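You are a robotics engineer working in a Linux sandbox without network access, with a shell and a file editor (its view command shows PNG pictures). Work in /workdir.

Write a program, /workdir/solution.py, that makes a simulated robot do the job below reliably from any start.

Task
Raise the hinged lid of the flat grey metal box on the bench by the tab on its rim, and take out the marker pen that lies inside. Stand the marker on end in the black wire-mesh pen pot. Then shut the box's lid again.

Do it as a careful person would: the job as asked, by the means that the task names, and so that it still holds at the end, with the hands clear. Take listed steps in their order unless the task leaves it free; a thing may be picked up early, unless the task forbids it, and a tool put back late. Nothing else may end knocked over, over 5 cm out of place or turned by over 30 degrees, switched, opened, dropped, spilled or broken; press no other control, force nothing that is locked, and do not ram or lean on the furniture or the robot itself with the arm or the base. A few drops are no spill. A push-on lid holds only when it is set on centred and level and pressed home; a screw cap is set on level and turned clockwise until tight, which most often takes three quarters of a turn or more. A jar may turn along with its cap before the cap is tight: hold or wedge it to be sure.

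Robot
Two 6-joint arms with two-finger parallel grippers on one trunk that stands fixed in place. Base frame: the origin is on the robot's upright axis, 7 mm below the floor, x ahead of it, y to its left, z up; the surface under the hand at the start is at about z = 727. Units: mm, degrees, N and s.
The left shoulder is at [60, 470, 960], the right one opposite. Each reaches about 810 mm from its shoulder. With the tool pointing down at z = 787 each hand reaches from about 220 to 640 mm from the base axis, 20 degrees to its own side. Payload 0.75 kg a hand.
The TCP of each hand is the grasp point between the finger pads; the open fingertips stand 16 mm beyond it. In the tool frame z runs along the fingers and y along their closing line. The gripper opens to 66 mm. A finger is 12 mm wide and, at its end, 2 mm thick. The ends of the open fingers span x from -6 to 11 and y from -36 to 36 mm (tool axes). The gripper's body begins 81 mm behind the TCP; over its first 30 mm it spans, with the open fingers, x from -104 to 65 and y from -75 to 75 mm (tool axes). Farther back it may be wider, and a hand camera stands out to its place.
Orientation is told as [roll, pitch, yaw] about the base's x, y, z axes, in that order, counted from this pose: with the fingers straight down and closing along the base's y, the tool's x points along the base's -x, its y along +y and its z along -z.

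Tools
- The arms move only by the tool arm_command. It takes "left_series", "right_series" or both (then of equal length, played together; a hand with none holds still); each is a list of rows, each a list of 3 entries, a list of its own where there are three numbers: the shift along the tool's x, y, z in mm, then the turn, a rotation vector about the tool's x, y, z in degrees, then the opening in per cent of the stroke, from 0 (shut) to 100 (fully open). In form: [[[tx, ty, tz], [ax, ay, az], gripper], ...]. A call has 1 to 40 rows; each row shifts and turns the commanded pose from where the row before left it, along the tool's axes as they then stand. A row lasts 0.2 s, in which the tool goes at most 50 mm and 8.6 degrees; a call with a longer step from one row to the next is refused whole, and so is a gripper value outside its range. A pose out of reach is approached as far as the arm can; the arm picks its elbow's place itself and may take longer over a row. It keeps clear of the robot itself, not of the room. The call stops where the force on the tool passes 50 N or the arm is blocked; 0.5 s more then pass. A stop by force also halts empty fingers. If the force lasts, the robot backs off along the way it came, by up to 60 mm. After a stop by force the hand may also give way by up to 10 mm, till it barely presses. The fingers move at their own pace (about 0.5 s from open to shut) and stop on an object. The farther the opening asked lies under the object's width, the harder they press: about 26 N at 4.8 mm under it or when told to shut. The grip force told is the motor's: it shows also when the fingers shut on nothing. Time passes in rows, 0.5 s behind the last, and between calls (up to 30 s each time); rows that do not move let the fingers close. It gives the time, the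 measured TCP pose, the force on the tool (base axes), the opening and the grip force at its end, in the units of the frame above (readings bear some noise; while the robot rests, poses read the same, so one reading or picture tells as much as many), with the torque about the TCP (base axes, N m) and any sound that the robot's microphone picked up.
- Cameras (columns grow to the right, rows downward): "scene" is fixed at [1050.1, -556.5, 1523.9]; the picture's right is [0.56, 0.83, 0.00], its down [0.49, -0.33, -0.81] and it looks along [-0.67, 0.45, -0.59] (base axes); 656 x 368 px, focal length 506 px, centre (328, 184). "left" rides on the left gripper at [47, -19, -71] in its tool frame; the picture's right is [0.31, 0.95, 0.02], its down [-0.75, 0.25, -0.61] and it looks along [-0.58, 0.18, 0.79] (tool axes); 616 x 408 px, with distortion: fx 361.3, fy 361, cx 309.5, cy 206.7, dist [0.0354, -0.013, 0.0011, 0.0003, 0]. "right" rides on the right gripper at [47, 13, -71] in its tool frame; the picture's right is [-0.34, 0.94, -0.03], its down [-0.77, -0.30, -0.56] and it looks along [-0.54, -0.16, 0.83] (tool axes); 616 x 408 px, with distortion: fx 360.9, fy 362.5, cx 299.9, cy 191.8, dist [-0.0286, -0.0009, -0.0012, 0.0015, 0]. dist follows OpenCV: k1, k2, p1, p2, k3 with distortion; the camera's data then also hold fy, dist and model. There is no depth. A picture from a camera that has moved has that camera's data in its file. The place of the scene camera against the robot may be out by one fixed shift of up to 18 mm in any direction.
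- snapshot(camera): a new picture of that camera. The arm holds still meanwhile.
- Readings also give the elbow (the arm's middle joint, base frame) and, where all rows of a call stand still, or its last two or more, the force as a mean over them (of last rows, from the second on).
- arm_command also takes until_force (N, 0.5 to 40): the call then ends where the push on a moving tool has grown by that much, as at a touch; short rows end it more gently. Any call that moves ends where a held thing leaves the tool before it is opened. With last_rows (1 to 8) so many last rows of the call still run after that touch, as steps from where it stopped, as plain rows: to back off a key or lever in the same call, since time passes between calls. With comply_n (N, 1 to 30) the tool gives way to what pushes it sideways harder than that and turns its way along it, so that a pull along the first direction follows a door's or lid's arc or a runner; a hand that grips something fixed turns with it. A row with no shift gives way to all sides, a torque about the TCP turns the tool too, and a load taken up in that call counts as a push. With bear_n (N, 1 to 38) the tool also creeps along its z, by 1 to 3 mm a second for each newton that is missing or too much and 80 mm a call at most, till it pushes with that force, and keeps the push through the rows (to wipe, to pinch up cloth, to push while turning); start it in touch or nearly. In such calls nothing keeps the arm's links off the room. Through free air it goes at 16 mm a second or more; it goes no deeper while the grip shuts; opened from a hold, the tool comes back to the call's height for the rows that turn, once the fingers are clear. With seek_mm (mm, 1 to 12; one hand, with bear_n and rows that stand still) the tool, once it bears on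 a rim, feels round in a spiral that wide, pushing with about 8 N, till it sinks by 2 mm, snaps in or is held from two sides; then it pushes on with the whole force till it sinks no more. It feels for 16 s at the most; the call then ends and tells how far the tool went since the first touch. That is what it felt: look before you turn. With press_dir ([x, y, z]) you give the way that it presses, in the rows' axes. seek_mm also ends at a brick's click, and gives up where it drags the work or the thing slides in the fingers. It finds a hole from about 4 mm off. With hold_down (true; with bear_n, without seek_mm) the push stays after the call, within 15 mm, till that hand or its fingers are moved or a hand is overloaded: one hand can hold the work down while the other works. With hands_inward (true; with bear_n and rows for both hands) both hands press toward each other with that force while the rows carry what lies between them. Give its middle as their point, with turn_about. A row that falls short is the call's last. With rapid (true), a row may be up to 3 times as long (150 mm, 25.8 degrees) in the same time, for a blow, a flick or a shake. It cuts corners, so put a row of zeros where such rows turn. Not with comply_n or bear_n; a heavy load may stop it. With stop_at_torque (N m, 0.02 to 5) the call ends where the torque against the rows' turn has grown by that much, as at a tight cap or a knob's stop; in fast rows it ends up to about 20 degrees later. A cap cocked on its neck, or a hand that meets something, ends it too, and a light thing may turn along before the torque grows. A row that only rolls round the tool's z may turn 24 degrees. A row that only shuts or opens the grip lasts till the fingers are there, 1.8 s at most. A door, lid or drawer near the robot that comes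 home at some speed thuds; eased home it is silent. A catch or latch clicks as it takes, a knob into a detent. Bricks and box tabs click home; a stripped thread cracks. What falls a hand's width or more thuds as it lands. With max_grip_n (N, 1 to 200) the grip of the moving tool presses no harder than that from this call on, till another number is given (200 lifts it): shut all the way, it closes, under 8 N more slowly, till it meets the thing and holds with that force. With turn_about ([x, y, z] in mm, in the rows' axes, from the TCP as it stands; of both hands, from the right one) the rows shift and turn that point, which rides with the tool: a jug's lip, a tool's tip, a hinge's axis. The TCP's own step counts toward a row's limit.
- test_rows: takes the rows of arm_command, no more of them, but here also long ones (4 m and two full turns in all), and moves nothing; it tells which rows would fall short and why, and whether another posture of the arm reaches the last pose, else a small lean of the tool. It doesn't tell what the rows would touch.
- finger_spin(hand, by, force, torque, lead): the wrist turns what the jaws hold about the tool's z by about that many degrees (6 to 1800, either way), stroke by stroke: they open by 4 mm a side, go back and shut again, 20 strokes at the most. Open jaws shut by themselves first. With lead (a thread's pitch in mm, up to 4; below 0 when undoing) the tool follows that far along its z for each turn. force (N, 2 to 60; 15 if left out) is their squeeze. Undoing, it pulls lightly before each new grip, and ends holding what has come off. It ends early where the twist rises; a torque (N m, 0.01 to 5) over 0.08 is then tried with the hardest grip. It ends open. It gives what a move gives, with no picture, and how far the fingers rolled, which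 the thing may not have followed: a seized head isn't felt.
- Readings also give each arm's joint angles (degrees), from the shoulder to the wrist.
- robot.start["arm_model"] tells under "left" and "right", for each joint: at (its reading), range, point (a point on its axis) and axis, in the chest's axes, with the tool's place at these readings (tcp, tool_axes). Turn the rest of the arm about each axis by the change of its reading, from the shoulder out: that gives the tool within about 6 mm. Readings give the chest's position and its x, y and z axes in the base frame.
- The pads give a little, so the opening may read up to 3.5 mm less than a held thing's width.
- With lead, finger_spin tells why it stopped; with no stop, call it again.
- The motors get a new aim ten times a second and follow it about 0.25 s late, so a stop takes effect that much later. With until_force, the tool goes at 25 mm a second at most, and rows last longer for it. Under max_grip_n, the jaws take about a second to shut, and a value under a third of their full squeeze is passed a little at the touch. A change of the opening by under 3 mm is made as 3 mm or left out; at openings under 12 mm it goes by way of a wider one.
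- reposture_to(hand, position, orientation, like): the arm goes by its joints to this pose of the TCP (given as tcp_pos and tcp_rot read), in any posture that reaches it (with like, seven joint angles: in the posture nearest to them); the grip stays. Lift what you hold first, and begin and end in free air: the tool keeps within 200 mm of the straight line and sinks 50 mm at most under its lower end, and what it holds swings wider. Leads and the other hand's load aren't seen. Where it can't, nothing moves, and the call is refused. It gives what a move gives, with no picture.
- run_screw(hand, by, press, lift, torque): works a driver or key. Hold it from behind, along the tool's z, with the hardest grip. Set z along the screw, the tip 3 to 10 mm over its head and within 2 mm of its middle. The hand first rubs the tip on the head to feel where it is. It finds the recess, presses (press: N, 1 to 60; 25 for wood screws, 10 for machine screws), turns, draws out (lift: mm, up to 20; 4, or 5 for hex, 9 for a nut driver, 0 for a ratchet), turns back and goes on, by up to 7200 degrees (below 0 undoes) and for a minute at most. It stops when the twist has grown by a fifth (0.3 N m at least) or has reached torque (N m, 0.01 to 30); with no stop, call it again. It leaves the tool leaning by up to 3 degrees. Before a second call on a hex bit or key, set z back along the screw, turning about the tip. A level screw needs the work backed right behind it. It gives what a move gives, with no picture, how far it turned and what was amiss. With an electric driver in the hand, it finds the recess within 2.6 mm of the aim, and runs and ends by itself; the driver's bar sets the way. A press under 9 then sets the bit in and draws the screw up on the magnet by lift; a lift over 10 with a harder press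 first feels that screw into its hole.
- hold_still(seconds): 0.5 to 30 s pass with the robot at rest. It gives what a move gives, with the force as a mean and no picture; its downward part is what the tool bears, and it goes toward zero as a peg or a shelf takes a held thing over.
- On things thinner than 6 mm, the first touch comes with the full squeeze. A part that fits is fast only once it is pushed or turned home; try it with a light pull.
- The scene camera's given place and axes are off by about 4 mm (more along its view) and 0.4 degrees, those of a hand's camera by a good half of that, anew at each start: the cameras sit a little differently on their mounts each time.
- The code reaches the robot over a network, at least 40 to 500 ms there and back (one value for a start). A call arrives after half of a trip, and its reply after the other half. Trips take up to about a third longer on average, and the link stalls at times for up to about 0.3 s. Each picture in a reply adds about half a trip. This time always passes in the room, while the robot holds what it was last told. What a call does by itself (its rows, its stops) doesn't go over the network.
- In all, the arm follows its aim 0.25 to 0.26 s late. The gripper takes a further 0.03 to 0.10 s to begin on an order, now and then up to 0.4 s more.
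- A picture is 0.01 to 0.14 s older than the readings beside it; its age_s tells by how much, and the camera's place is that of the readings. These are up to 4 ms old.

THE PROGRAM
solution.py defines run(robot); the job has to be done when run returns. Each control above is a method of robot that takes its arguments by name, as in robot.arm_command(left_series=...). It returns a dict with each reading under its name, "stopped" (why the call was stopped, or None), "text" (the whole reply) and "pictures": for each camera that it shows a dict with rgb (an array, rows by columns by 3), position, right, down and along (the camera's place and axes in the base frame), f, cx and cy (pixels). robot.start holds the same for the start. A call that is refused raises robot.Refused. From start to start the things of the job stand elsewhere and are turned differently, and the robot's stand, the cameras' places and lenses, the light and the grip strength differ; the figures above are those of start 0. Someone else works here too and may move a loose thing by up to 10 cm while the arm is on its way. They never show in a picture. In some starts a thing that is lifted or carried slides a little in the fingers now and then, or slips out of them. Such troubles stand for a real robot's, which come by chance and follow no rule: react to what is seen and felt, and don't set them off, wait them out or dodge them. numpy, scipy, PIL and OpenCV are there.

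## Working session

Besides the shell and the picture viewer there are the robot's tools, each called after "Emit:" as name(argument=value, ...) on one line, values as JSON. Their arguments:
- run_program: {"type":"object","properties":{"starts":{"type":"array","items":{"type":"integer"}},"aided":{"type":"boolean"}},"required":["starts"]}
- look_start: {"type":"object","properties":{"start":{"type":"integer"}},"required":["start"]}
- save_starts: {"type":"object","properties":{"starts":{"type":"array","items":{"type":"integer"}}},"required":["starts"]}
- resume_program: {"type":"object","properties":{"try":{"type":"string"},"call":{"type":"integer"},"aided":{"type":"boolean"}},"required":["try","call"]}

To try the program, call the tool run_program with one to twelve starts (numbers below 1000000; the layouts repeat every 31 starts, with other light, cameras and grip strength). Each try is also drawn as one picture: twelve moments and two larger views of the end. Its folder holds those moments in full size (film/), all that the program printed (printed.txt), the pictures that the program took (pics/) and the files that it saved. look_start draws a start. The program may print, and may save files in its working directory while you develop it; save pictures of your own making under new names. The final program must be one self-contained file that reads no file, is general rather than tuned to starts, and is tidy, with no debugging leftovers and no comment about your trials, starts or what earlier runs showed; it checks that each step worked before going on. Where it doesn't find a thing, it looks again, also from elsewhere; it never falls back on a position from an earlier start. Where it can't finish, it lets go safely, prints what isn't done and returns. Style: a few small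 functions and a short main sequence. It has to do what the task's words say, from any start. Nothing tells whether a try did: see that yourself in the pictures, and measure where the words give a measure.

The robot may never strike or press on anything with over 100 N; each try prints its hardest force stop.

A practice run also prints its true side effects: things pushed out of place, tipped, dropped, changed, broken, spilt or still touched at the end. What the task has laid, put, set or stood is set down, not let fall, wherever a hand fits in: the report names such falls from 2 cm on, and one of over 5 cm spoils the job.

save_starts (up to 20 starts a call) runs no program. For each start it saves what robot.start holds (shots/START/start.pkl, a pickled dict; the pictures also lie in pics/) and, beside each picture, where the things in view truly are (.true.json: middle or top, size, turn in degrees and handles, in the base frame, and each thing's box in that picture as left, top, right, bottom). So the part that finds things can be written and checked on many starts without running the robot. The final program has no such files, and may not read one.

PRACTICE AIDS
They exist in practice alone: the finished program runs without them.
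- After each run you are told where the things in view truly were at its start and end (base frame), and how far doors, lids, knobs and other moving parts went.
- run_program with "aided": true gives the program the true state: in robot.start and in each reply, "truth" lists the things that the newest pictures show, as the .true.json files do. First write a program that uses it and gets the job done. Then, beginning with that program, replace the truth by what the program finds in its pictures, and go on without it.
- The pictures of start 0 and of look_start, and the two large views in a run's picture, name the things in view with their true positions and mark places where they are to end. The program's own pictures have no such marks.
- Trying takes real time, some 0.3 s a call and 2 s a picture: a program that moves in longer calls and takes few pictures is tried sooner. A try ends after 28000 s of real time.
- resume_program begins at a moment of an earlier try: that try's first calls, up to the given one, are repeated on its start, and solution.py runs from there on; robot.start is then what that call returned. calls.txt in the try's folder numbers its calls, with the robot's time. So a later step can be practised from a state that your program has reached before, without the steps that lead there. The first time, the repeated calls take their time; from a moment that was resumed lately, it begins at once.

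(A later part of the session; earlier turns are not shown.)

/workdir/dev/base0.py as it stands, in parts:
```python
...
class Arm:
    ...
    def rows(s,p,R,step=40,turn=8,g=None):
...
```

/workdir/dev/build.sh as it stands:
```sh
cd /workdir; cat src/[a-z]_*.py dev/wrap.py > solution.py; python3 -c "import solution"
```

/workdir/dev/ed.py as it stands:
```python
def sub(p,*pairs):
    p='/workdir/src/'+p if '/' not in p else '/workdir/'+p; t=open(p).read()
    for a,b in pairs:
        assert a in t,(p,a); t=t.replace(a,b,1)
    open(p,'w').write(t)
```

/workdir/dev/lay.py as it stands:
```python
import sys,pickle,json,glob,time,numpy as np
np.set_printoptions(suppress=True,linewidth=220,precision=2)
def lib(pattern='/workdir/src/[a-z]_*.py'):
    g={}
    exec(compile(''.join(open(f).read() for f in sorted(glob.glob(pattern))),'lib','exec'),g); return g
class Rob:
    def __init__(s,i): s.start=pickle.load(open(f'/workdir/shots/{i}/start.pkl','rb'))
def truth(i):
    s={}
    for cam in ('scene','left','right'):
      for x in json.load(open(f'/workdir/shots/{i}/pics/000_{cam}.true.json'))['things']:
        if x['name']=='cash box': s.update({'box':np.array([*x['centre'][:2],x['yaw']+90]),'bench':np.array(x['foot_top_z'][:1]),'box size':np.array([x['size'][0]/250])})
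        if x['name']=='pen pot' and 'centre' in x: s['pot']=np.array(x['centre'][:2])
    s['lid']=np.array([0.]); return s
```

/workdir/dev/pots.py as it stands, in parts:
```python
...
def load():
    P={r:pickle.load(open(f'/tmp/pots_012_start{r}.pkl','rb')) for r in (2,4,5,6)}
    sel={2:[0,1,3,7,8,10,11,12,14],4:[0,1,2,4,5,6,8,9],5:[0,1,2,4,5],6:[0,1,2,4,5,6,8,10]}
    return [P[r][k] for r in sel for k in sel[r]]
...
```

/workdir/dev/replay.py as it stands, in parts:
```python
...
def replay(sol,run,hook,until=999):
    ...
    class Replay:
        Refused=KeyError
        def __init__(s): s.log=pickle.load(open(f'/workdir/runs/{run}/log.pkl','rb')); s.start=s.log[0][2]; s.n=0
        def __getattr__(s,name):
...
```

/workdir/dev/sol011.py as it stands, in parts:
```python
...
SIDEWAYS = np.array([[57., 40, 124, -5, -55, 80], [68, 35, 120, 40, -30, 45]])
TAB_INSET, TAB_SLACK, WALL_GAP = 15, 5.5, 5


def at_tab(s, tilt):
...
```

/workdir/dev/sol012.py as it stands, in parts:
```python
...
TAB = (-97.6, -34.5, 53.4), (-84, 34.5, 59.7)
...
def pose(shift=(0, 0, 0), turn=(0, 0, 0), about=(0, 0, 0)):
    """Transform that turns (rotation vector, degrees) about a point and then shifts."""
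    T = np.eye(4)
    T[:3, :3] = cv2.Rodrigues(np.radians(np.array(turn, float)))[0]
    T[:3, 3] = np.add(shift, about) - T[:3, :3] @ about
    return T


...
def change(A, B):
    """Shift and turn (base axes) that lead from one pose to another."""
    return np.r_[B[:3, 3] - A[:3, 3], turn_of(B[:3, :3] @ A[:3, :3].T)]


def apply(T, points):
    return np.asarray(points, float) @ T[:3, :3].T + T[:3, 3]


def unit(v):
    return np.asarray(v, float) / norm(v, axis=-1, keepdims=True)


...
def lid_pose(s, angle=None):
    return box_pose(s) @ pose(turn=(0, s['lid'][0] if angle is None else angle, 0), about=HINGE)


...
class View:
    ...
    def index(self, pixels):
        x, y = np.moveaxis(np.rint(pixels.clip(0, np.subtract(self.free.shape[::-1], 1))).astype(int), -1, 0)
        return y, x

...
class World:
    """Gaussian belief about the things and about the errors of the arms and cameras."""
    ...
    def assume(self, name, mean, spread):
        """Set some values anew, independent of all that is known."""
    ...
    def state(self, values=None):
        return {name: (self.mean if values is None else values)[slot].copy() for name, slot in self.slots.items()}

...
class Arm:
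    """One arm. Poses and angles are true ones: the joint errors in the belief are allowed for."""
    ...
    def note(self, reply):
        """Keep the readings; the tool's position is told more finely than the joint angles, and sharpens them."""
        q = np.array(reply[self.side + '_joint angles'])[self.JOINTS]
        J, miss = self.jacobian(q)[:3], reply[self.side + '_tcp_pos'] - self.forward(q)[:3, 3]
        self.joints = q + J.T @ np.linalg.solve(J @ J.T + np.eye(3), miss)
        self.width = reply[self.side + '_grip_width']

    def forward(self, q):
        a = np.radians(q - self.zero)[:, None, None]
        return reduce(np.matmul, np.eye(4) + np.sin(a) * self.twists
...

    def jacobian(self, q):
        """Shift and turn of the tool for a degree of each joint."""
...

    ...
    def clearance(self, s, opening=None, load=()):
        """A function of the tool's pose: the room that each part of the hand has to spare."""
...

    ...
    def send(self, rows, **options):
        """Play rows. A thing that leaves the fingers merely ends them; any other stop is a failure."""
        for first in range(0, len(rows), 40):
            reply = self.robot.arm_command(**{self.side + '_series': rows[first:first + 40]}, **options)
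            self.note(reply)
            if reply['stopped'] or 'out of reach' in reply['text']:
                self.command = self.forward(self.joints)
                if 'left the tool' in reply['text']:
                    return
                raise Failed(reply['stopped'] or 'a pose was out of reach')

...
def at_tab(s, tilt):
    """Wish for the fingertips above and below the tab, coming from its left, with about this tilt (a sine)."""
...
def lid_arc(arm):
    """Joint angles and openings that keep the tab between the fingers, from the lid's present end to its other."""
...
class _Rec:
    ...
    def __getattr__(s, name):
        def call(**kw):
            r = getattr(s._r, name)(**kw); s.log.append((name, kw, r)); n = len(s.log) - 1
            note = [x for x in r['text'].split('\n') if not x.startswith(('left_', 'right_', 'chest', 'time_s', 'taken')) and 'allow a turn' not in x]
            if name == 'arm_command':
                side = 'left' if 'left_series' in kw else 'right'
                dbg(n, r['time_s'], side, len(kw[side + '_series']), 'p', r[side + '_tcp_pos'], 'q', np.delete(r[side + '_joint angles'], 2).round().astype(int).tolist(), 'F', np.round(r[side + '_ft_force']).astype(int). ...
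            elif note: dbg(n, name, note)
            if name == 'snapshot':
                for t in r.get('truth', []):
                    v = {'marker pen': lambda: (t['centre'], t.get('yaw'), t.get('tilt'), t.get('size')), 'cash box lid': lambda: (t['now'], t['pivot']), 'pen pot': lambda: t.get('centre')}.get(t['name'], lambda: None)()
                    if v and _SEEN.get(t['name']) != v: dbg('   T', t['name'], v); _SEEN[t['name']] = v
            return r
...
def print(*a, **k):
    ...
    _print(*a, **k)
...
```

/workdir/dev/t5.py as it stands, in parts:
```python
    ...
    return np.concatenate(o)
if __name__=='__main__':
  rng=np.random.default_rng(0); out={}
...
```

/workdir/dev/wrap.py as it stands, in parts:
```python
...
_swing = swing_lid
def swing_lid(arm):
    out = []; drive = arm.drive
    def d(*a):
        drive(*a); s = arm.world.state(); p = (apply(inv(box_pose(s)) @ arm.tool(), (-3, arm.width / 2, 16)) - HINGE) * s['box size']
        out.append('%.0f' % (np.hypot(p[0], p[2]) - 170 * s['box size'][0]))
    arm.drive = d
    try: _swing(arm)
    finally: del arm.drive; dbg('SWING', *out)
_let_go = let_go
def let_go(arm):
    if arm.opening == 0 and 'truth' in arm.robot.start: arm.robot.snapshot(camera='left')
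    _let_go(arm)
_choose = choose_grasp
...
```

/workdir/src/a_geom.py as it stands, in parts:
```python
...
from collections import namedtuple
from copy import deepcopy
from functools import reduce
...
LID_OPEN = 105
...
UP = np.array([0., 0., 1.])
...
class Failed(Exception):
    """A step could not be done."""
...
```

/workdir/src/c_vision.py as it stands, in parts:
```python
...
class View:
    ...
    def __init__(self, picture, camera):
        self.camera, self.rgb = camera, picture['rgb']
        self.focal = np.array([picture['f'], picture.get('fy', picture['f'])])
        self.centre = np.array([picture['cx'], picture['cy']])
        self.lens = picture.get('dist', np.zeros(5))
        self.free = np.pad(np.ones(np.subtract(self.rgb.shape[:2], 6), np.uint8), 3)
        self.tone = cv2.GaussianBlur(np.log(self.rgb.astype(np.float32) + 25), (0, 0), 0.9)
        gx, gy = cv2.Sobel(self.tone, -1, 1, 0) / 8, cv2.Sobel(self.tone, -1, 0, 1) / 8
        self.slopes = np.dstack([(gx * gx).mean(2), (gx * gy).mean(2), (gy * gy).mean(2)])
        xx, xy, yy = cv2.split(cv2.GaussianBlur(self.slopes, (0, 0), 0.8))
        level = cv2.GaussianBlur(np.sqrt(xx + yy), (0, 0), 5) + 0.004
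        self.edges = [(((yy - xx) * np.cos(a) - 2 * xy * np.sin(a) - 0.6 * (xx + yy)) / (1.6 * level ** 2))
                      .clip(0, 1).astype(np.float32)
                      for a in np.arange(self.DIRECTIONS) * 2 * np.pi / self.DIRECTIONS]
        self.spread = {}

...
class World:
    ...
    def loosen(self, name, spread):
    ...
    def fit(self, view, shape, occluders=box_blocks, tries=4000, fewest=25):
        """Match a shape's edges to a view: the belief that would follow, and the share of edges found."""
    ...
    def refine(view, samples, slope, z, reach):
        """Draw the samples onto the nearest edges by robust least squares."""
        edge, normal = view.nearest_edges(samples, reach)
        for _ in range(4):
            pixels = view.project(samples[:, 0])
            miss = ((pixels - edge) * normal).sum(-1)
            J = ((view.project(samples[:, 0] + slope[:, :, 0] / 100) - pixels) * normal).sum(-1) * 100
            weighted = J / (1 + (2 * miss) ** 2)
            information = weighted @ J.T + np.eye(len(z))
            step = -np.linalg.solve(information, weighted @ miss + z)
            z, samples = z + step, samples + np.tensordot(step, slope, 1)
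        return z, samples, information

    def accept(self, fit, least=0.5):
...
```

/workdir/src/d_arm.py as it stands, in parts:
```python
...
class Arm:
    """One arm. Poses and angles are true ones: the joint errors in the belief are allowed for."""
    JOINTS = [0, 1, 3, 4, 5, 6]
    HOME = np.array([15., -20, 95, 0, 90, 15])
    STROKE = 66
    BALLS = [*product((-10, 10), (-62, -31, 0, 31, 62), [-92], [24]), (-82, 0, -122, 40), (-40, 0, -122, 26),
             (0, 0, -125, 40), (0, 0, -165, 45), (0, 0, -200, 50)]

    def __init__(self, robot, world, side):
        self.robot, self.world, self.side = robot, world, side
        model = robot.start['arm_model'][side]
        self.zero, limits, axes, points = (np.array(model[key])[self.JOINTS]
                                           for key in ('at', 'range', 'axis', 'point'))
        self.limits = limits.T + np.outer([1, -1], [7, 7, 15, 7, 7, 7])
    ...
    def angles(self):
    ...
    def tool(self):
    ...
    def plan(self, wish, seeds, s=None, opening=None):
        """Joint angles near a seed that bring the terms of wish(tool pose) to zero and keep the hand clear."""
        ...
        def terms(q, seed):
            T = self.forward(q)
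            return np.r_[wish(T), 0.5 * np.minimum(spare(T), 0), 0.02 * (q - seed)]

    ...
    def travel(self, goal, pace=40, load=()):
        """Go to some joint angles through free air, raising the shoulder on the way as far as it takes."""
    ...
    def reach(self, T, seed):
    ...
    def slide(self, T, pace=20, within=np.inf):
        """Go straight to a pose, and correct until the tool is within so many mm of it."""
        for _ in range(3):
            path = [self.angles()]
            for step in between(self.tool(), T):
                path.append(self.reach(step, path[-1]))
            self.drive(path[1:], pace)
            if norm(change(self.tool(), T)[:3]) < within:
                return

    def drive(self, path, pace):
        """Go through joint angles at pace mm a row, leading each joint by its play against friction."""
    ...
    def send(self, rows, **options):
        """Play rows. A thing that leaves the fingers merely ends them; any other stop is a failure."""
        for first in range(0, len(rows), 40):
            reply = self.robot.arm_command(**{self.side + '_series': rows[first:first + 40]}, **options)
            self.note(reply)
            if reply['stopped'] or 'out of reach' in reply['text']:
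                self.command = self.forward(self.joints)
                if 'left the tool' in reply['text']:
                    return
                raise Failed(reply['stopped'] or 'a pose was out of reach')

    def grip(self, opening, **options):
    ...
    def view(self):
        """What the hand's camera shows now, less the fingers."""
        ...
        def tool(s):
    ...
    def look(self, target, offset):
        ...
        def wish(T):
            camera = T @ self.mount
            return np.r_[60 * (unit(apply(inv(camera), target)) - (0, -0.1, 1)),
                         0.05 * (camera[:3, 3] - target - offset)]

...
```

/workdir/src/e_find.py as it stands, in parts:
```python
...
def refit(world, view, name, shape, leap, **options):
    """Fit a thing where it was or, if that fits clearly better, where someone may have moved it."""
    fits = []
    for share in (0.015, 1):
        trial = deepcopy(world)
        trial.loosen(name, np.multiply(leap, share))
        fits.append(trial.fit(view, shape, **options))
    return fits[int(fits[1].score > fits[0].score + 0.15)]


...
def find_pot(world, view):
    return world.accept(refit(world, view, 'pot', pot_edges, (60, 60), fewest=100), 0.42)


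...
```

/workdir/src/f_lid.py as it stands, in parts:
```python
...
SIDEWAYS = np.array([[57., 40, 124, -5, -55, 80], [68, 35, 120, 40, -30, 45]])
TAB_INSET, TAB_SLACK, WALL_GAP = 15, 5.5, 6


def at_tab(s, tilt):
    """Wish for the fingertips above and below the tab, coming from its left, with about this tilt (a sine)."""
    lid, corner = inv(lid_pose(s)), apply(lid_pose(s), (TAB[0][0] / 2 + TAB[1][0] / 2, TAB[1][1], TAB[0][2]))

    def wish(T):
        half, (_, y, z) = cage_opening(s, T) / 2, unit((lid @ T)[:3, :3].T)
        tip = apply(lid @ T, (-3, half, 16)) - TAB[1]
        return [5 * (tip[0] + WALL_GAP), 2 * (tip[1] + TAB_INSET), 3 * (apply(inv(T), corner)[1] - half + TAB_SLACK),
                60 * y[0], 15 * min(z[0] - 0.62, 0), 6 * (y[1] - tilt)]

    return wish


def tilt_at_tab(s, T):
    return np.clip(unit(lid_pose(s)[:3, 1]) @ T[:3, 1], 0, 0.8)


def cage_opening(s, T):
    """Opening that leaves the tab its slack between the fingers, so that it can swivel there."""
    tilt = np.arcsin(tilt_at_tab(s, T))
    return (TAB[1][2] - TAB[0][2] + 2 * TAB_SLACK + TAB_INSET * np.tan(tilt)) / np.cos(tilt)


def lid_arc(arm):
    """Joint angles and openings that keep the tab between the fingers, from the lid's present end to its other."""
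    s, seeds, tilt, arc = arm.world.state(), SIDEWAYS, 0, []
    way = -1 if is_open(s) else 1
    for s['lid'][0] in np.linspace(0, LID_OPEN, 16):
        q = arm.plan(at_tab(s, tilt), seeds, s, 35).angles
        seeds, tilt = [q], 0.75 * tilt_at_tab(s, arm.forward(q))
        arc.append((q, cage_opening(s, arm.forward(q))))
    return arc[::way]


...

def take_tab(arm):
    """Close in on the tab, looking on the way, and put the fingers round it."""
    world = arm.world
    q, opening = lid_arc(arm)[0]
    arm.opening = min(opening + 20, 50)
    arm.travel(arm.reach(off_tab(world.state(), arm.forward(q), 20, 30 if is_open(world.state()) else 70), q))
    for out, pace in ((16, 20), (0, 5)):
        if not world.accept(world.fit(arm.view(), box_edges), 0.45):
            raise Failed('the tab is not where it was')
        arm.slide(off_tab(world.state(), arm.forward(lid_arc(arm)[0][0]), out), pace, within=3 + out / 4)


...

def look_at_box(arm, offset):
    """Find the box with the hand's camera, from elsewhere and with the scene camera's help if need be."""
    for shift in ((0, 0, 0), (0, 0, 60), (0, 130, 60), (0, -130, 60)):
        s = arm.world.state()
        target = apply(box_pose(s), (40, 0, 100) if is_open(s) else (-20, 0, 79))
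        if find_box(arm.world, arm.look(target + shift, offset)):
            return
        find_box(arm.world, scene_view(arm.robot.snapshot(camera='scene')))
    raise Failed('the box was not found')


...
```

View /workdir/view/a.png

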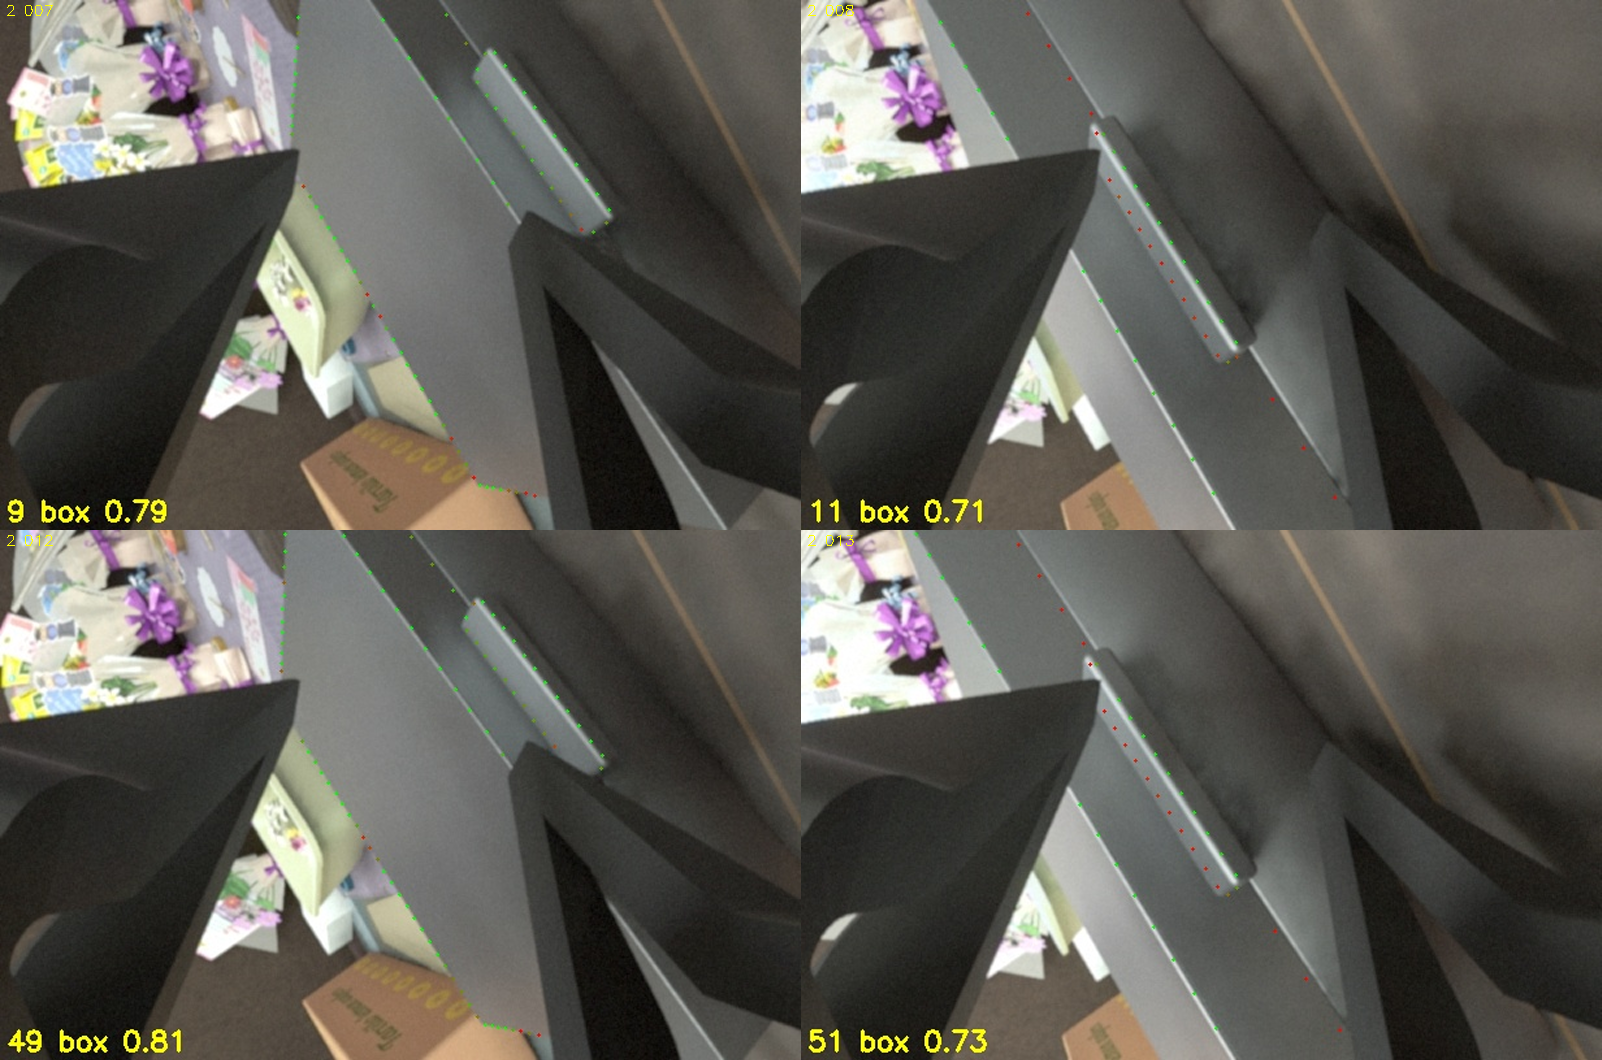

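```bash
cd /workdir && grep -n SWING runs/012_start{4,5,6}/dbg.txt | cut -c9-; sed 's/, /,/g; s/\.0\b//g' runs/012_start6/dbg.txt | cut -c1-130 | grep -v lambda | awk '($1>=12 && $1<=30) || ($1>=84 && $1<=92)'
```

```text
_start4/dbg.txt:37:SWING 5 7 4 5 7 7 6 6 7 6 5 6 4 6 5 5 31 66
_start4/dbg.txt:115:SWING 6 7 8 7 8 7 5 5 6 7 7 7 8 7 4 5 22 31
_start5/dbg.txt:37:SWING 4 6 7 6 6 6 6 6 6 6 6 6 6 6 4 2 22 56
_start5/dbg.txt:107:SWING 6 7 6 7 6 7 5 5 6 5 6 6 6 6 5 5 17 25
_start6/dbg.txt:37:SWING 4 9 8 6 7 8 6 7 7 5 6 6 6 5 1 15 33 69
12 39 left 4 p [311.3,8.3,769.5] q [61,46,118,-3,-55,82] F [-6,10,8] w 44.1 0
13 41.5 left 5 p [312.3,5.6,793.6] q [66,39,118,18,-43,74] F [0,6,-11] w 27.3 0.6
14 43 left 3 p [311.5,6.4,814] q [67,36,119,22,-42,79] F [4,-10,-15] w 27.3 0.9
15 44.7 left 4 p [319.4,5.8,835.2] q [66,32,119,26,-37,84] F [-4,4,-12] w 23.4 0.8
16 46.2 left 3 p [329.3,8.4,852.2] q [65,29,118,28,-31,88] F [-4,1,-11] w 20.7 0.1
17 48 left 4 p [339.6,7.1,871.4] q [63,25,115,31,-22,90] F [-3,2,-11] w 20.7 0.1
18 49.7 left 4 p [352.7,7.5,888.8] q [60,23,112,33,-13,91] F [-4,1,-10] w 20.7 0.3
19 51.5 left 4 p [369.3,8.4,903.1] q [57,22,108,35,-3,93] F [-4,-2,-7] w 17.6 0.8
20 53.2 left 4 p [384.9,9.1,915.5] q [53,22,103,37,8,95] F [-4,-1,-6] w 17.6 0.5
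21 55 left 4 p [402.7,9.8,926] q [50,23,97,38,18,97] F [-12,12,0] w 17.6 0.1
22 56.8 left 4 p [423.9,9.2,933.8] q [46,26,90,41,27,98] F [-13,10,0] w 17.6 0.6
23 58.6 left 4 p [444.9,11,940.3] q [42,29,83,45,36,98] F [-15,11,0] w 17.6 0.1
24 60.4 left 4 p [468.3,11.1,943.7] q [38,34,74,50,46,99] F [-18,12,-1] w 17.6 0
25 62.1 left 4 p [488.9,13.4,944.1] q [35,40,67,54,53,101] F [-18,12,-1] w 17.6 0
26 63.8 left 4 p [512,12.4,940.8] q [33,48,53,53,62,110] F [-23,13,-2] w 17.6 0.3
27 66.7 left 10 p [532.3,13.6,932.8] q [31,57,37,52,71,120] F [-29,16,-1] w 17.6 0
28 68.2 left 3 p [533.6,12.3,946.6] q [31,57,34,52,72,122] F [-28,15,-2] w 17.6 0.1
29 70.7 left 3 p [533.5,12.4,946.5] q [31,57,34,52,72,121] F [0,0,0] w 27.7 0
30 72.7 left 5 p [539.3,11.6,963.4] q [31,61,24,51,77,127] F [-2,1,1] w 27.7 0.1
84 240.9 right 21 p [408.5,-63.3,852] q [41,32,90,37,42,-72] F [4,2,5] w 65.9 0
85 FIT 35 pot 0.69 ok (0.69/45 0.69/46) [376.5,-210.1]
86 FIT 36 box 0.75 ok [719.5] [397.7,-22.1,0.2] [0.93] [105]
86 MARK 37 lying 0.50 [402.5,-10.6,732.5] [0.05,-1,-0]
87 246.8 right 8 p [412.7,-55,756.7] q [42,44,89,44,33,-82] F [-10,-10,6] w 43.7 0
88 248.8 right 5 p [412.8,-53.9,744.7] q [42,46,88,46,32,-84] F [-9,-9,7] w 43.7 0.7
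89 250.6 right 3 p [413.6,-53.1,744.2] q [42,46,88,45,32,-84] F [-6,-8,7] w 18.7 26.5
90 253.4 right 10 p [413.7,-53.4,829.4] q [42,36,88,37,40,-74] F [-4,-4,-1] w 0 21.7 NOTE ['stopped in row 7 (right hand): the hel
91 255 left 3 p [340,400.2,1143.4] q [13,-20,96,1,91,14] F [2,0,4] w 65.5 0
92 257.4 left 7 p [332.8,404.5,1174.5] q [12,-19,88,2,98,14] F [-9,3,-13] w 65.5 0.2
```

```bash
cd /workdir/dev && cat > lead.py <<'EOF'
# command joints minus measured joints per call: lead.py run first last
from lay import *
g=lib(); globals().update(g)
def leads(run):
    log=pickle.load(open(f'/workdir/runs/{run}/log.pkl','rb'))
    class R: start=log[0][2]
    w=World(); A={s:Arm(R,w,s) for s in ('left','right')}
    for n,(name,kw,r) in enumerate(log):
        if name!='arm_command': continue
        side='left' if 'left_series' in kw else 'right'; a=A[side]; q0=a.joints
        for sh,tu,_ in kw[side+'_series']: a.command=a.command@pose(sh,tu)
        a.note(r)
        if r['stopped'] or 'out of reach' in r['text']: a.command=a.forward(a.joints); continue
        q=a.joints.copy()
        for _ in range(8): q+=np.linalg.lstsq(a.jacobian(q),change(a.forward(q),a.command),rcond=1e-4)[0]
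        yield n,side,a.joints,a.joints-q0,q-a.joints,r
if __name__=='__main__':
    for n,side,q,dq,l,r in leads(sys.argv[1]):
        if int(sys.argv[2])<=n<=int(sys.argv[3]): print(n,side[0],q.round(1),dq.round(1),l.round(1))
EOF
python3 lead.py 012_start6 20 32
```

```text
20 l [ 53.2  21.8 103.   36.7   7.6  94.8] [-3.5 -0.  -5.   1.3 10.3  1.8] [-0.2 -1.4 -0.5 -1.  -0.3  1. ]
21 l [49.6 23.  97.1 38.2 17.5 97. ] [-3.6  1.2 -5.9  1.5  9.9  2.2] [-0.2  0.9 -0.8 -0.1 -0.1  0.1]
22 l [45.8 25.9 89.9 41.  27.4 98.1] [-3.8  2.9 -7.2  2.8  9.9  1.1] [-0.3  0.7 -0.6  0.  -0.1 -0.1]
23 l [41.9 29.3 83.1 45.3 36.4 98.5] [-3.9  3.4 -6.9  4.3  9.   0.4] [-0.2  0.8 -0.8 -0.4  0.1  0.3]
24 l [38.2 34.4 74.6 49.6 45.5 99.1] [-3.8  5.1 -8.5  4.3  9.1  0.6] [-0.1  0.4 -0.2  0.1 -0.3  0.1]
25 l [ 34.9  39.6  66.9  54.2  53.3 101.1] [-3.3  5.3 -7.7  4.6  7.7  2. ] [ 0.   0.7 -0.8 -0.3 -0.   0.3]
26 l [ 32.7  47.7  53.   53.   62.5 109.7] [ -2.2   8.  -13.9  -1.2   9.3   8.6] [-0.   0.   0.2 -0.6 -0.4  0.1]
27 l [ 31.   56.7  37.4  51.9  70.8 119.8] [ -1.7   9.  -15.6  -1.1   8.3  10.1] [-0.2  0.5 -0.8 -0.2  0.5  0.4]
28 l [ 30.9  57.1  34.4  52.   72.4 121.5] [-0.1  0.4 -3.   0.1  1.6  1.7] [-0.2 -1.   2.1  0.4 -1.  -1.3]
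29 l [ 30.9  57.   34.5  52.   72.4 121.4] [-0.  -0.1  0.1 -0.  -0.  -0.1] [-0.2 -0.9  2.   0.4 -0.9 -1.2]
30 l [ 30.6  60.9  23.7  50.7  77.  126.8] [ -0.3   3.9 -10.8  -1.3   4.6   5.4] [-0.2 -0.5  1.5 -0.3 -0.5 -0.5]
31 l [ 30.6  62.5  14.3  49.6  79.9 132.8] [-0.   1.5 -9.4 -1.1  2.8  6. ] [-0.  -3.8  2.7 -0.2 -0.9 -1. ]
32 l [51.7  8.8 84.7  9.3 70.  21.7] [  21.1  -53.6   70.4  -40.3   -9.8 -111.1] [ 0.  -1.4  0.8 -0.  -0.4 -0.3]
```

```bash
cd /workdir/dev && cat ed.py t17.py && cat > t23.py <<'EOF'
from lay import *
cv=__import__('cv2'); cv.setNumThreads(1)
g=lib(); globals().update(g)
for i in range(int(sys.argv[1]),31,int(sys.argv[2])):
    r=Rob(i); w=World(); t=truth(i)
    for k,v in t.items(): w.assume(k,v,[1e-3]*len(v))
    a=Arm(r,w,'left'); t0=time.process_time(); arc=lid_arc(a); dt=time.process_time()-t0; s=w.state(); E=[];C=[];Z=[]
    for s['lid'][0],(q,o) in zip(np.linspace(0,105,16),arc):
        T=a.forward(q); E.append(np.array(at_tab(s,0)(T))/[5,2,3,60,15,6]); C.append(a.clearance(s,o)(T).min())
    E=np.array(E); Q=np.array([q for q,o in arc])
    print(i,t['box'].round().astype(int),'elb',int(Q[:,2].min()),'err',np.abs(E[:,:3]).max().round(1),'y0 %.2f z0 %.2f tilt %.2f %.2f'%(np.abs(E[:,3]).max(),E[:,4].min()+.62,E[:,5].min(),E[:,5].max()),'clr %.0f'%min(C),'jump',int(np.abs(np.diff(Q,axis=0)).max()))
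print(dt)
EOF
export OMP_NUM_THREADS=1 OPENBLAS_NUM_THREADS=1; (python3 t23.py 0 2 >/tmp/o1 & python3 t23.py 1 2 > /tmp/o2; wait); sort -n /tmp/o1 /tmp/o2
```

```text
def sub(p,*pairs):
    p='/workdir/src/'+p if '/' not in p else '/workdir/'+p; t=open(p).read()
    for a,b in pairs:
        assert a in t,(p,a); t=t.replace(a,b,1)
    open(p,'w').write(t)
from lay import *
globals().update(lib())
for i in map(int,sys.argv[1].split(',')) if len(sys.argv)>1 else range(31):
    w=World(); R=Arm(Rob(i),w,'right'); s=truth(i); t0=time.time()
    for k,v in s.items(): w.assume(k,v,np.ones(len(v)))
    w.assume('lid',105,[1]); B=box_pose(s)
    m=Marker(1,B[:3,3]+[0,0,13],unit(B[:3,1]))
    c,g,qp,qs,cp=choose_grasp(R,m); way=foot_of(g)[1]; Tp,Ts=R.forward(qp),R.forward(qs); cl=R.clearance(w.state(),40)
    print(i,'cost %.1f %.1f'%(cp,c-cp),'slant %.0f'%np.degrees(np.arctan2(way[0],way[2])),'dir %.0f'%(Tp[:3,:3]@way)[1],qp.round().astype(int),qs.round().astype(int),'roll %.0f lean %.0f head %.0f'%tuple(np.degrees([Tp[2,1],norm(Ts[:3,:3]@way+UP),np.arctan2(Ts[1,2],Ts[0,2])])),'clr %.1f %.1f'%(cl(Tp).min(),cl(Ts).min()),'%.1fs'%(time.time()-t0))
0 [419  23   3] elb 43 err 0.0 y0 0.00 z0 0.44 tilt -0.02 0.36 clr -1 jump 17
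0.6991743369999988
0.7842767930000001
1 [390  15   4] elb 57 err 0.0 y0 0.00 z0 0.51 tilt -0.01 0.61 clr -1 jump 11
2 [402  43   9] elb 68 err 0.0 y0 0.00 z0 0.47 tilt -0.01 0.65 clr -1 jump 10
3 [383   6   9] elb 69 err 0.0 y0 0.00 z0 0.48 tilt -0.01 0.72 clr -1 jump 12
4 [389  90   0] elb 60 err 0.0 y0 0.00 z0 0.48 tilt -0.01 0.54 clr -1 jump 12
5 [382  95   8] elb 82 err 0.0 y0 0.00 z0 0.48 tilt -0.01 0.75 clr -1 jump 12
6 [398 -19   1] elb 42 err 0.0 y0 0.00 z0 0.51 tilt -0.02 0.63 clr -1 jump 15
7 [424  18  -1] elb 25 err 0.0 y0 0.00 z0 0.51 tilt -0.07 0.33 clr -0 jump 20
8 [430  59 -17] elb 20 err 0.0 y0 0.00 z0 0.56 tilt -0.35 0.36 clr -1 jump 18
9 [440  95   9] elb 57 err 0.0 y0 0.00 z0 0.49 tilt -0.01 0.47 clr -1 jump 12
10 [386  25   4] elb 56 err 0.0 y0 0.00 z0 0.53 tilt -0.01 0.66 clr -1 jump 12
11 [414 -12  -7] elb 20 err 0.0 y0 0.00 z0 0.54 tilt -0.27 0.31 clr -0 jump 21
12 [413 -25   9] elb 40 err 0.0 y0 0.00 z0 0.50 tilt -0.02 0.57 clr -1 jump 15
13 [403  42 -12] elb 21 err 0.0 y0 0.00 z0 0.60 tilt -0.11 0.37 clr -1 jump 20
14 [383  45  -2] elb 52 err 0.0 y0 0.00 z0 0.45 tilt -0.02 0.62 clr -0 jump 14
15 [421  71  -4] elb 37 err 0.0 y0 0.00 z0 0.55 tilt -0.03 0.35 clr -1 jump 14
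16 [427  -6 -13] elb 21 err 0.0 y0 0.00 z0 0.53 tilt -0.41 0.36 clr -1 jump 14
17 [357  27   1] elb 68 err 0.1 y0 0.03 z0 0.30 tilt -0.01 0.70 clr -8 jump 28
18 [457  42  12] elb 44 err 0.0 y0 0.00 z0 0.46 tilt -0.02 0.31 clr -1 jump 16
19 [404  37 -11] elb 19 err 0.0 y0 0.00 z0 0.57 tilt -0.17 0.33 clr -1 jump 15
20 [424  68  -6] elb 33 err 0.0 y0 0.00 z0 0.60 tilt -0.04 0.39 clr -1 jump 16
21 [435  55   5] elb 42 err 0.0 y0 0.00 z0 0.45 tilt -0.03 0.35 clr -1 jump 16
22 [368 146  10] elb 92 err 0.0 y0 0.02 z0 0.40 tilt -0.01 0.80 clr -4 jump 12
23 [457  69   2] elb 37 err 0.0 y0 0.00 z0 0.59 tilt -0.03 0.39 clr -1 jump 16
24 [435 130 -12] elb 19 err 0.0 y0 0.00 z0 0.60 tilt -0.13 0.36 clr -1 jump 19
25 [396 -25 -12] elb 20 err 0.0 y0 0.00 z0 0.55 tilt -0.32 0.32 clr -1 jump 20
26 [414 -31 -11] elb 22 err 0.0 y0 0.00 z0 0.54 tilt -0.36 0.37 clr -1 jump 14
27 [391  10  -7] elb 23 err 0.0 y0 0.00 z0 0.45 tilt -0.09 0.38 clr -1 jump 21
28 [429  -2  16] elb 63 err 0.0 y0 0.00 z0 0.54 tilt -0.01 0.59 clr -1 jump 14
29 [421 -23 -16] elb 21 err 0.0 y0 0.00 z0 0.52 tilt -0.47 0.38 clr -1 jump 17
30 [432  29 -20] elb 17 err 0.0 y0 0.00 z0 0.48 tilt -0.55 0.32 clr -0 jump 19
```

```bash
cd /workdir/dev && python3 - <<'EOF'
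from ed import sub
t=open('/workdir/src/f_lid.py').read()
a=t.index('def at_tab'); b=t.index('def lid_arc')
t=t[:a]+'''def at_tab(s, tilt):
    """Wish for the fingertips above and below the tab, coming from its left with about this tilt (a sine).

    The hand turns less than the lid, which brings the lower finger well under the tab.
    """
    lid, corner = inv(lid_pose(s)), apply(lid_pose(s), (*TAB[1][:2], TAB[0][2]))

    def wish(T):
        half, (_, y, z) = cage_opening(s, T) / 2, unit((lid @ T)[:3, :3].T)
        upper, lower = apply(lid @ T, [(-3, -half, 16), (-3, half, 16)]) - TAB[1]
        return [5 * (upper[0] + WALL_GAP), 2 * (lower[1] + TAB_INSET),
                3 * (apply(inv(T), corner)[1] - half + TAB_SLACK),
                40 * (y[0] - min(s['lid'][0] / 110, 0.45)), 15 * min(z[0] - 0.62, 0), 6 * (y[1] - tilt)]

    return wish


def slant_at_tab(s, T):
    """By how much (sines) the fingers' closing line slants across the tab and along it."""
    return np.clip(unit(lid_pose(s)[:3, :2].T) @ T[:3, 1], 0, 0.8)


def cage_opening(s, T):
    """Opening that leaves the tab its slack between the fingers, so that it can swivel there."""
    (depth, _, thickness), slant = np.subtract(*TAB[::-1]), np.arcsin(slant_at_tab(s, T))
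    return (thickness + 2 * TAB_SLACK + np.tan(slant) @ (depth / 2, TAB_INSET)) / np.cos(slant[1])


'''+t[b:]
t=t.replace('tilt_at_tab(s, arm.forward(q))','slant_at_tab(s, arm.forward(q))[1]')
open('/workdir/src/f_lid.py','w').write(t)
sub('d_arm.py',("0.5 * np.minimum(spare(T), 0), 0.02","0.5 * np.minimum(spare(T), 0), 0.3 * min(q[2] - self.BENT, 0), 0.02"),("    STROKE = 66\n","    STROKE, BENT = 66, 55\n"))
EOF
export OMP_NUM_THREADS=1 OPENBLAS_NUM_THREADS=1; sed -i 's|/\[5,2,3,60,15,6\]|/[5,2,3,40,15,6]|' t23.py; (python3 t23.py 0 2 >/tmp/o1 & python3 t23.py 1 2 > /tmp/o2; wait); sort -n /tmp/o1 /tmp/o2
```

```text
0 [419  23   3] elb 64 err 0.0 y0 0.00 z0 0.44 tilt -0.01 0.39 clr -1 jump 16
0.5263701249999997
0.6359874269999999
1 [390  15   4] elb 73 err 0.0 y0 0.01 z0 0.51 tilt -0.01 0.61 clr -1 jump 10
2 [402  43   9] elb 82 err 0.0 y0 0.01 z0 0.47 tilt -0.01 0.65 clr -1 jump 10
3 [383   6   9] elb 81 err 0.1 y0 0.01 z0 0.48 tilt 0.00 0.72 clr -1 jump 11
4 [389  90   0] elb 75 err 0.0 y0 0.01 z0 0.48 tilt -0.01 0.53 clr -1 jump 12
5 [382  95   8] elb 95 err 0.1 y0 0.01 z0 0.49 tilt -0.01 0.75 clr -1 jump 11
6 [398 -19   1] elb 63 err 0.0 y0 0.01 z0 0.51 tilt -0.01 0.63 clr -1 jump 11
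7 [424  18  -1] elb 54 err 0.0 y0 0.00 z0 0.51 tilt -0.02 0.33 clr -0 jump 11
8 [430  59 -17] elb 52 err 0.0 y0 0.01 z0 0.57 tilt -0.27 0.36 clr -1 jump 25
9 [440  95   9] elb 74 err 0.0 y0 0.01 z0 0.49 tilt -0.01 0.48 clr -1 jump 11
10 [386  25   4] elb 73 err 0.0 y0 0.01 z0 0.52 tilt -0.01 0.66 clr -1 jump 10
11 [414 -12  -7] elb 52 err 0.0 y0 0.01 z0 0.54 tilt -0.23 0.31 clr -1 jump 14
12 [413 -25   9] elb 58 err 0.0 y0 0.01 z0 0.51 tilt 0.01 0.56 clr -1 jump 14
13 [403  42 -12] elb 54 err 0.0 y0 0.01 z0 0.60 tilt -0.06 0.37 clr -1 jump 20
14 [383  45  -2] elb 71 err 0.0 y0 0.01 z0 0.45 tilt -0.01 0.61 clr -1 jump 11
15 [421  71  -4] elb 57 err 0.0 y0 0.01 z0 0.55 tilt -0.02 0.35 clr -1 jump 13
16 [427  -6 -13] elb 51 err 0.0 y0 0.01 z0 0.51 tilt -0.35 0.36 clr -3 jump 23
17 [357  27   1] elb 80 err 0.0 y0 0.04 z0 0.28 tilt -0.01 0.57 clr -8 jump 20
18 [457  42  12] elb 63 err 0.0 y0 0.00 z0 0.45 tilt -0.01 0.34 clr -1 jump 14
19 [404  37 -11] elb 54 err 0.0 y0 0.01 z0 0.57 tilt -0.12 0.32 clr -1 jump 20
20 [424  68  -6] elb 55 err 0.0 y0 0.01 z0 0.60 tilt -0.02 0.38 clr -1 jump 13
21 [435  55   5] elb 63 err 0.0 y0 0.00 z0 0.45 tilt -0.01 0.38 clr -1 jump 13
22 [368 146  10] elb 103 err 0.0 y0 0.01 z0 0.40 tilt -0.01 0.83 clr -4 jump 19
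23 [457  69   2] elb 59 err 0.0 y0 0.01 z0 0.59 tilt -0.02 0.39 clr -1 jump 12
24 [435 130 -12] elb 54 err 0.0 y0 0.01 z0 0.61 tilt -0.07 0.35 clr -1 jump 25
25 [396 -25 -12] elb 52 err 0.0 y0 0.01 z0 0.53 tilt -0.28 0.32 clr -1 jump 21
26 [414 -31 -11] elb 51 err 0.0 y0 0.01 z0 0.51 tilt -0.31 0.37 clr -2 jump 16
27 [391  10  -7] elb 54 err 0.0 y0 0.00 z0 0.45 tilt -0.04 0.41 clr -1 jump 13
28 [429  -2  16] elb 74 err 0.0 y0 0.01 z0 0.54 tilt 0.01 0.58 clr -1 jump 16
29 [421 -23 -16] elb 50 err 0.0 y0 0.01 z0 0.48 tilt -0.41 0.38 clr -4 jump 15
30 [432  29 -20] elb 49 err 0.1 y0 0.01 z0 0.45 tilt -0.49 0.31 clr -5 jump 28
```

```bash
cd /workdir/dev && python3 - <<'EOF'
from ed import sub
t=open('/workdir/src/f_lid.py').read()
a=t.index('def at_tab'); b=t.index('def look_at_box')
t=t[:a]+'''def at_tab(s, tilt):
    """Wish for the fingertips above and below the tab, coming from its left with about this tilt (a sine).

    The hand turns less than the lid, which brings the lower finger well under the tab.
    """
    corner = inv(lid_pose(s) @ pose((*TAB[1][:2], TAB[0][2])))

    def wish(T):
        half, (_, y, z) = cage_opening(s, T) / 2, unit((corner @ T)[:3, :3].T)
        upper, lower = apply(corner @ T, [(-3, -half, 16), (-3, half, 16)])
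        slack = lower @ y - max(lower[1] * y[1], 0)
        return [5 * (upper[0] + WALL_GAP), 2 * (max(upper[1], lower[1]) + TAB_INSET), 3 * (slack - TAB_SLACK),
                40 * (y[0] - min(s['lid'][0] / 110, 0.45)), 15 * min(z[0] - 0.62, 0), 6 * (y[1] - tilt)]

    return wish


def slant_at_tab(s, T):
    """By how much (sines) the fingers' closing line slants across the tab and along it."""
    return np.clip(unit(lid_pose(s)[:3, :2].T) @ T[:3, 1], -0.8, 0.8)


def cage_opening(s, T):
    """Opening that leaves the tab its slack between the fingers, so that it can swivel there."""
    (depth, _, thickness), slant = np.subtract(*TAB[::-1]), np.abs(np.arcsin(slant_at_tab(s, T)))
    return (thickness + 2 * TAB_SLACK + np.tan(slant) @ (depth / 2, TAB_INSET)) / np.cos(slant[1])


def lid_arc(arm):
    """For each of the lid's angles, the joint angles and the opening that keep the tab between the fingers."""
    s, seeds, tilt, arc = arm.world.state(), SIDEWAYS, 0, {}
    for angle in LID_ANGLES:
        s['lid'][0] = angle
        q = arm.plan(at_tab(s, tilt), seeds, s, 35).angles
        seeds, tilt = [q], 0.75 * max(slant_at_tab(s, arm.forward(q))[1], 0)
        arc[angle] = q, cage_opening(s, arm.forward(q))
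    return arc


def off_tab(arm, T, out, up=0):
    return pose(up * UP - out * unit(lid_pose(arm.world.state())[:3, 0])) @ T


def take_tab(arm, angle):
    """Close in on the tab, looking on the way, and put the fingers round it."""
    q, opening = lid_arc(arm)[angle]
    arm.opening = min(opening + 20, 55)
    arm.travel(arm.reach(off_tab(arm, arm.forward(q), 20, 30 if angle else 70), q))
    for out, pace in ((16, 20), (0, 5)):
        if not arm.world.accept(arm.world.fit(arm.view(), box_edges), 0.45):
            raise Failed('the tab is not where it was')
        arm.slide(off_tab(arm, arm.forward(lid_arc(arm)[angle][0]), out), pace, within=3 + out / 4)


def swing_lid(arm, angles):
    """Lead the lid by its tab through the angles, with a look at it halfway, and ease it home."""
    world, arc = arm.world, lid_arc(arm)
    for before, angle in zip(angles, angles[1:]):
        arm.opening = max(arc[before][1], arc[angle][1])
        arm.drive([arc[angle][0]], 3 if angle == angles[-1] else 10)
        if angle == angles[10]:
            world.assume('lid', angle - 2, [2])
            world.loosen('box', (1, 1, 0.3))
            world.accept(world.fit(arm.view(), box_edges), 0.45)
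            arc = lid_arc(arm)
    world.assume('lid', angles[-1], [0.2])
    world.loosen('box', (2, 2, 0.5))


def leave_tab(arm, angle):
    arm.grip(arm.opening + 10)
    arm.slide(off_tab(arm, arm.tool(), 20), 8)
    arm.slide(off_tab(arm, arm.tool(), 0, 25 if angle else 70))
    arm.opening = arm.STROKE


'''+t[b:]
open('/workdir/src/f_lid.py','w').write(t)
sub('f_lid.py',("15, 5.5, 6\n","15, 5.5, 5\nLID_ANGLES = range(0, LID_OPEN + 1, 7)\n"),
("""        take_tab(arm)
        swing_lid(arm)
        arm.opening = arm.STROKE
""","""        angles = LID_ANGLES if opened else LID_ANGLES[::-1]
        take_tab(arm, angles[0])
        swing_lid(arm, angles)
        leave_tab(arm, angles[-1])
"""))
sub('c_vision.py',("""        xx, xy, yy = cv2.split(cv2.GaussianBlur(self.slopes, (0, 0), 0.8))
        level = cv2.GaussianBlur(np.sqrt(xx + yy), (0, 0), 5) + 0.004
""","""        self.trace_edges(1, 0.004)

    def trace_edges(self, clutter, grain):
        \"\"\"Rate each pixel as an edge of each direction, against the slopes around it and the picture's grain.\"\"\"
        xx, xy, yy = cv2.split(cv2.GaussianBlur(self.slopes, (0, 0), 0.8))
        level = clutter * cv2.GaussianBlur(np.sqrt(xx + yy), (0, 0), 5) + grain
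"""))
sub('a_geom.py',("import deepcopy","import copy, deepcopy"),("from copy","from contextlib import suppress\nfrom copy"))
sub('e_find.py',("""    return world.accept(refit(world, view, 'pot', pot_edges, (60, 60), fewest=100), 0.42)""",
"""    \"\"\"Update the pot, whose edges are faint against the bench; tells whether the view shows it.\"\"\"
    keen = copy(view)
    keen.trace_edges(0.8, 0.001)
    return world.accept(refit(world, keen, 'pot', pot_edges, (60, 60), fewest=100), 0.45)"""),("fits[0].score + 0.15","fits[0].score + 0.1"))
sub('d_arm.py',("(unit(apply(inv(camera), target)) - (0, -0.1, 1))","(unit(target - camera[:3, 3]) - unit(T[:3, 3] - camera[:3, 3]))"),
("""            reply = self.robot.arm_command(**{self.side + '_series': rows[first:first + 40]}, **options)
""","""            try:
                reply = self.robot.arm_command(**{self.side + '_series': rows[first:first + 40]}, **options)
            except self.robot.Refused as refusal:
                self.command = reduce(np.matmul, [inv(pose(*row[:2])) for row in rows[first:][::-1]], self.command)
                raise Failed(refusal) from refusal
"""))
sub('g_marker.py',("> 0.38","> 0.5"))
sub('h_main.py',("""    let_go(arm)
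    arm.travel(arm.HOME)
""","""    if arm.tool()[2, 3] < arm.world.state()['bench'] + 270:
        with suppress(Failed):
            let_go(arm)
    with suppress(Failed):
        arm.opening = arm.STROKE
        arm.travel(arm.HOME)
"""),("range(3)","range(4)"))
sub('dev/wrap.py',("def swing_lid(arm):","def swing_lid(arm, angles):"),("_swing(arm)","_swing(arm, angles)"),("(-3, arm.width / 2, 16)","(-3, -arm.width / 2, 16)"))
EOF
cd .. && sh dev/build.sh && cd dev && python3 - <<'EOF'
import re
t=open('t23.py').read().replace("zip(np.linspace(0,105,16),arc)","arc.items()").replace("for q,o in arc]","for q,o in arc.values()]").replace("'jump'","'op %.0f %.0f'%(arc[0][1],arc[105][1]),'jump'")
open('t23.py','w').write(t)
EOF
export OMP_NUM_THREADS=1 OPENBLAS_NUM_THREADS=1; (python3 t23.py 0 2 >/tmp/o1 & python3 t23.py 1 2 > /tmp/o2; wait); sort -n /tmp/o1 /tmp/o2 | awk '$1==3||$1==8||$1==16||$1==17||$1==22||$1==24||$1>=29'
```

```text
3 [383   6   9] elb 81 err 0.0 y0 0.01 z0 0.48 tilt 0.00 0.72 clr -1 op 47 21 jump 11
8 [430  59 -17] elb 52 err 0.0 y0 0.01 z0 0.57 tilt -0.27 0.35 clr -1 op 25 26 jump 25
16 [427  -6 -13] elb 51 err 0.0 y0 0.01 z0 0.50 tilt -0.35 0.36 clr -1 op 25 28 jump 23
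17 [357  27   1] elb 80 err 0.0 y0 0.04 z0 0.29 tilt -0.01 0.56 clr -8 op 33 21 jump 19
22 [368 146  10] elb 104 err 0.0 y0 0.00 z0 0.41 tilt -0.01 0.82 clr -4 op 62 21 jump 19
24 [435 130 -12] elb 54 err 0.0 y0 0.01 z0 0.61 tilt -0.07 0.35 clr -1 op 24 22 jump 26
29 [421 -23 -16] elb 50 err 0.0 y0 0.01 z0 0.47 tilt -0.41 0.38 clr -1 op 25 30 jump 15
30 [432  29 -20] elb 49 err 0.0 y0 0.01 z0 0.45 tilt -0.50 0.32 clr -1 op 24 34 jump 27
```

```bash
cd /workdir && sed -i 's/min(opening + 20, 55)/min(opening + 18, arm.STROKE)/; s/arm.grip(arm.opening + 10)/arm.grip(min(arm.opening + 10, arm.STROKE))/' src/f_lid.py && sh dev/build.sh && python3 -c "import solution"
```

```text
(no output)
```

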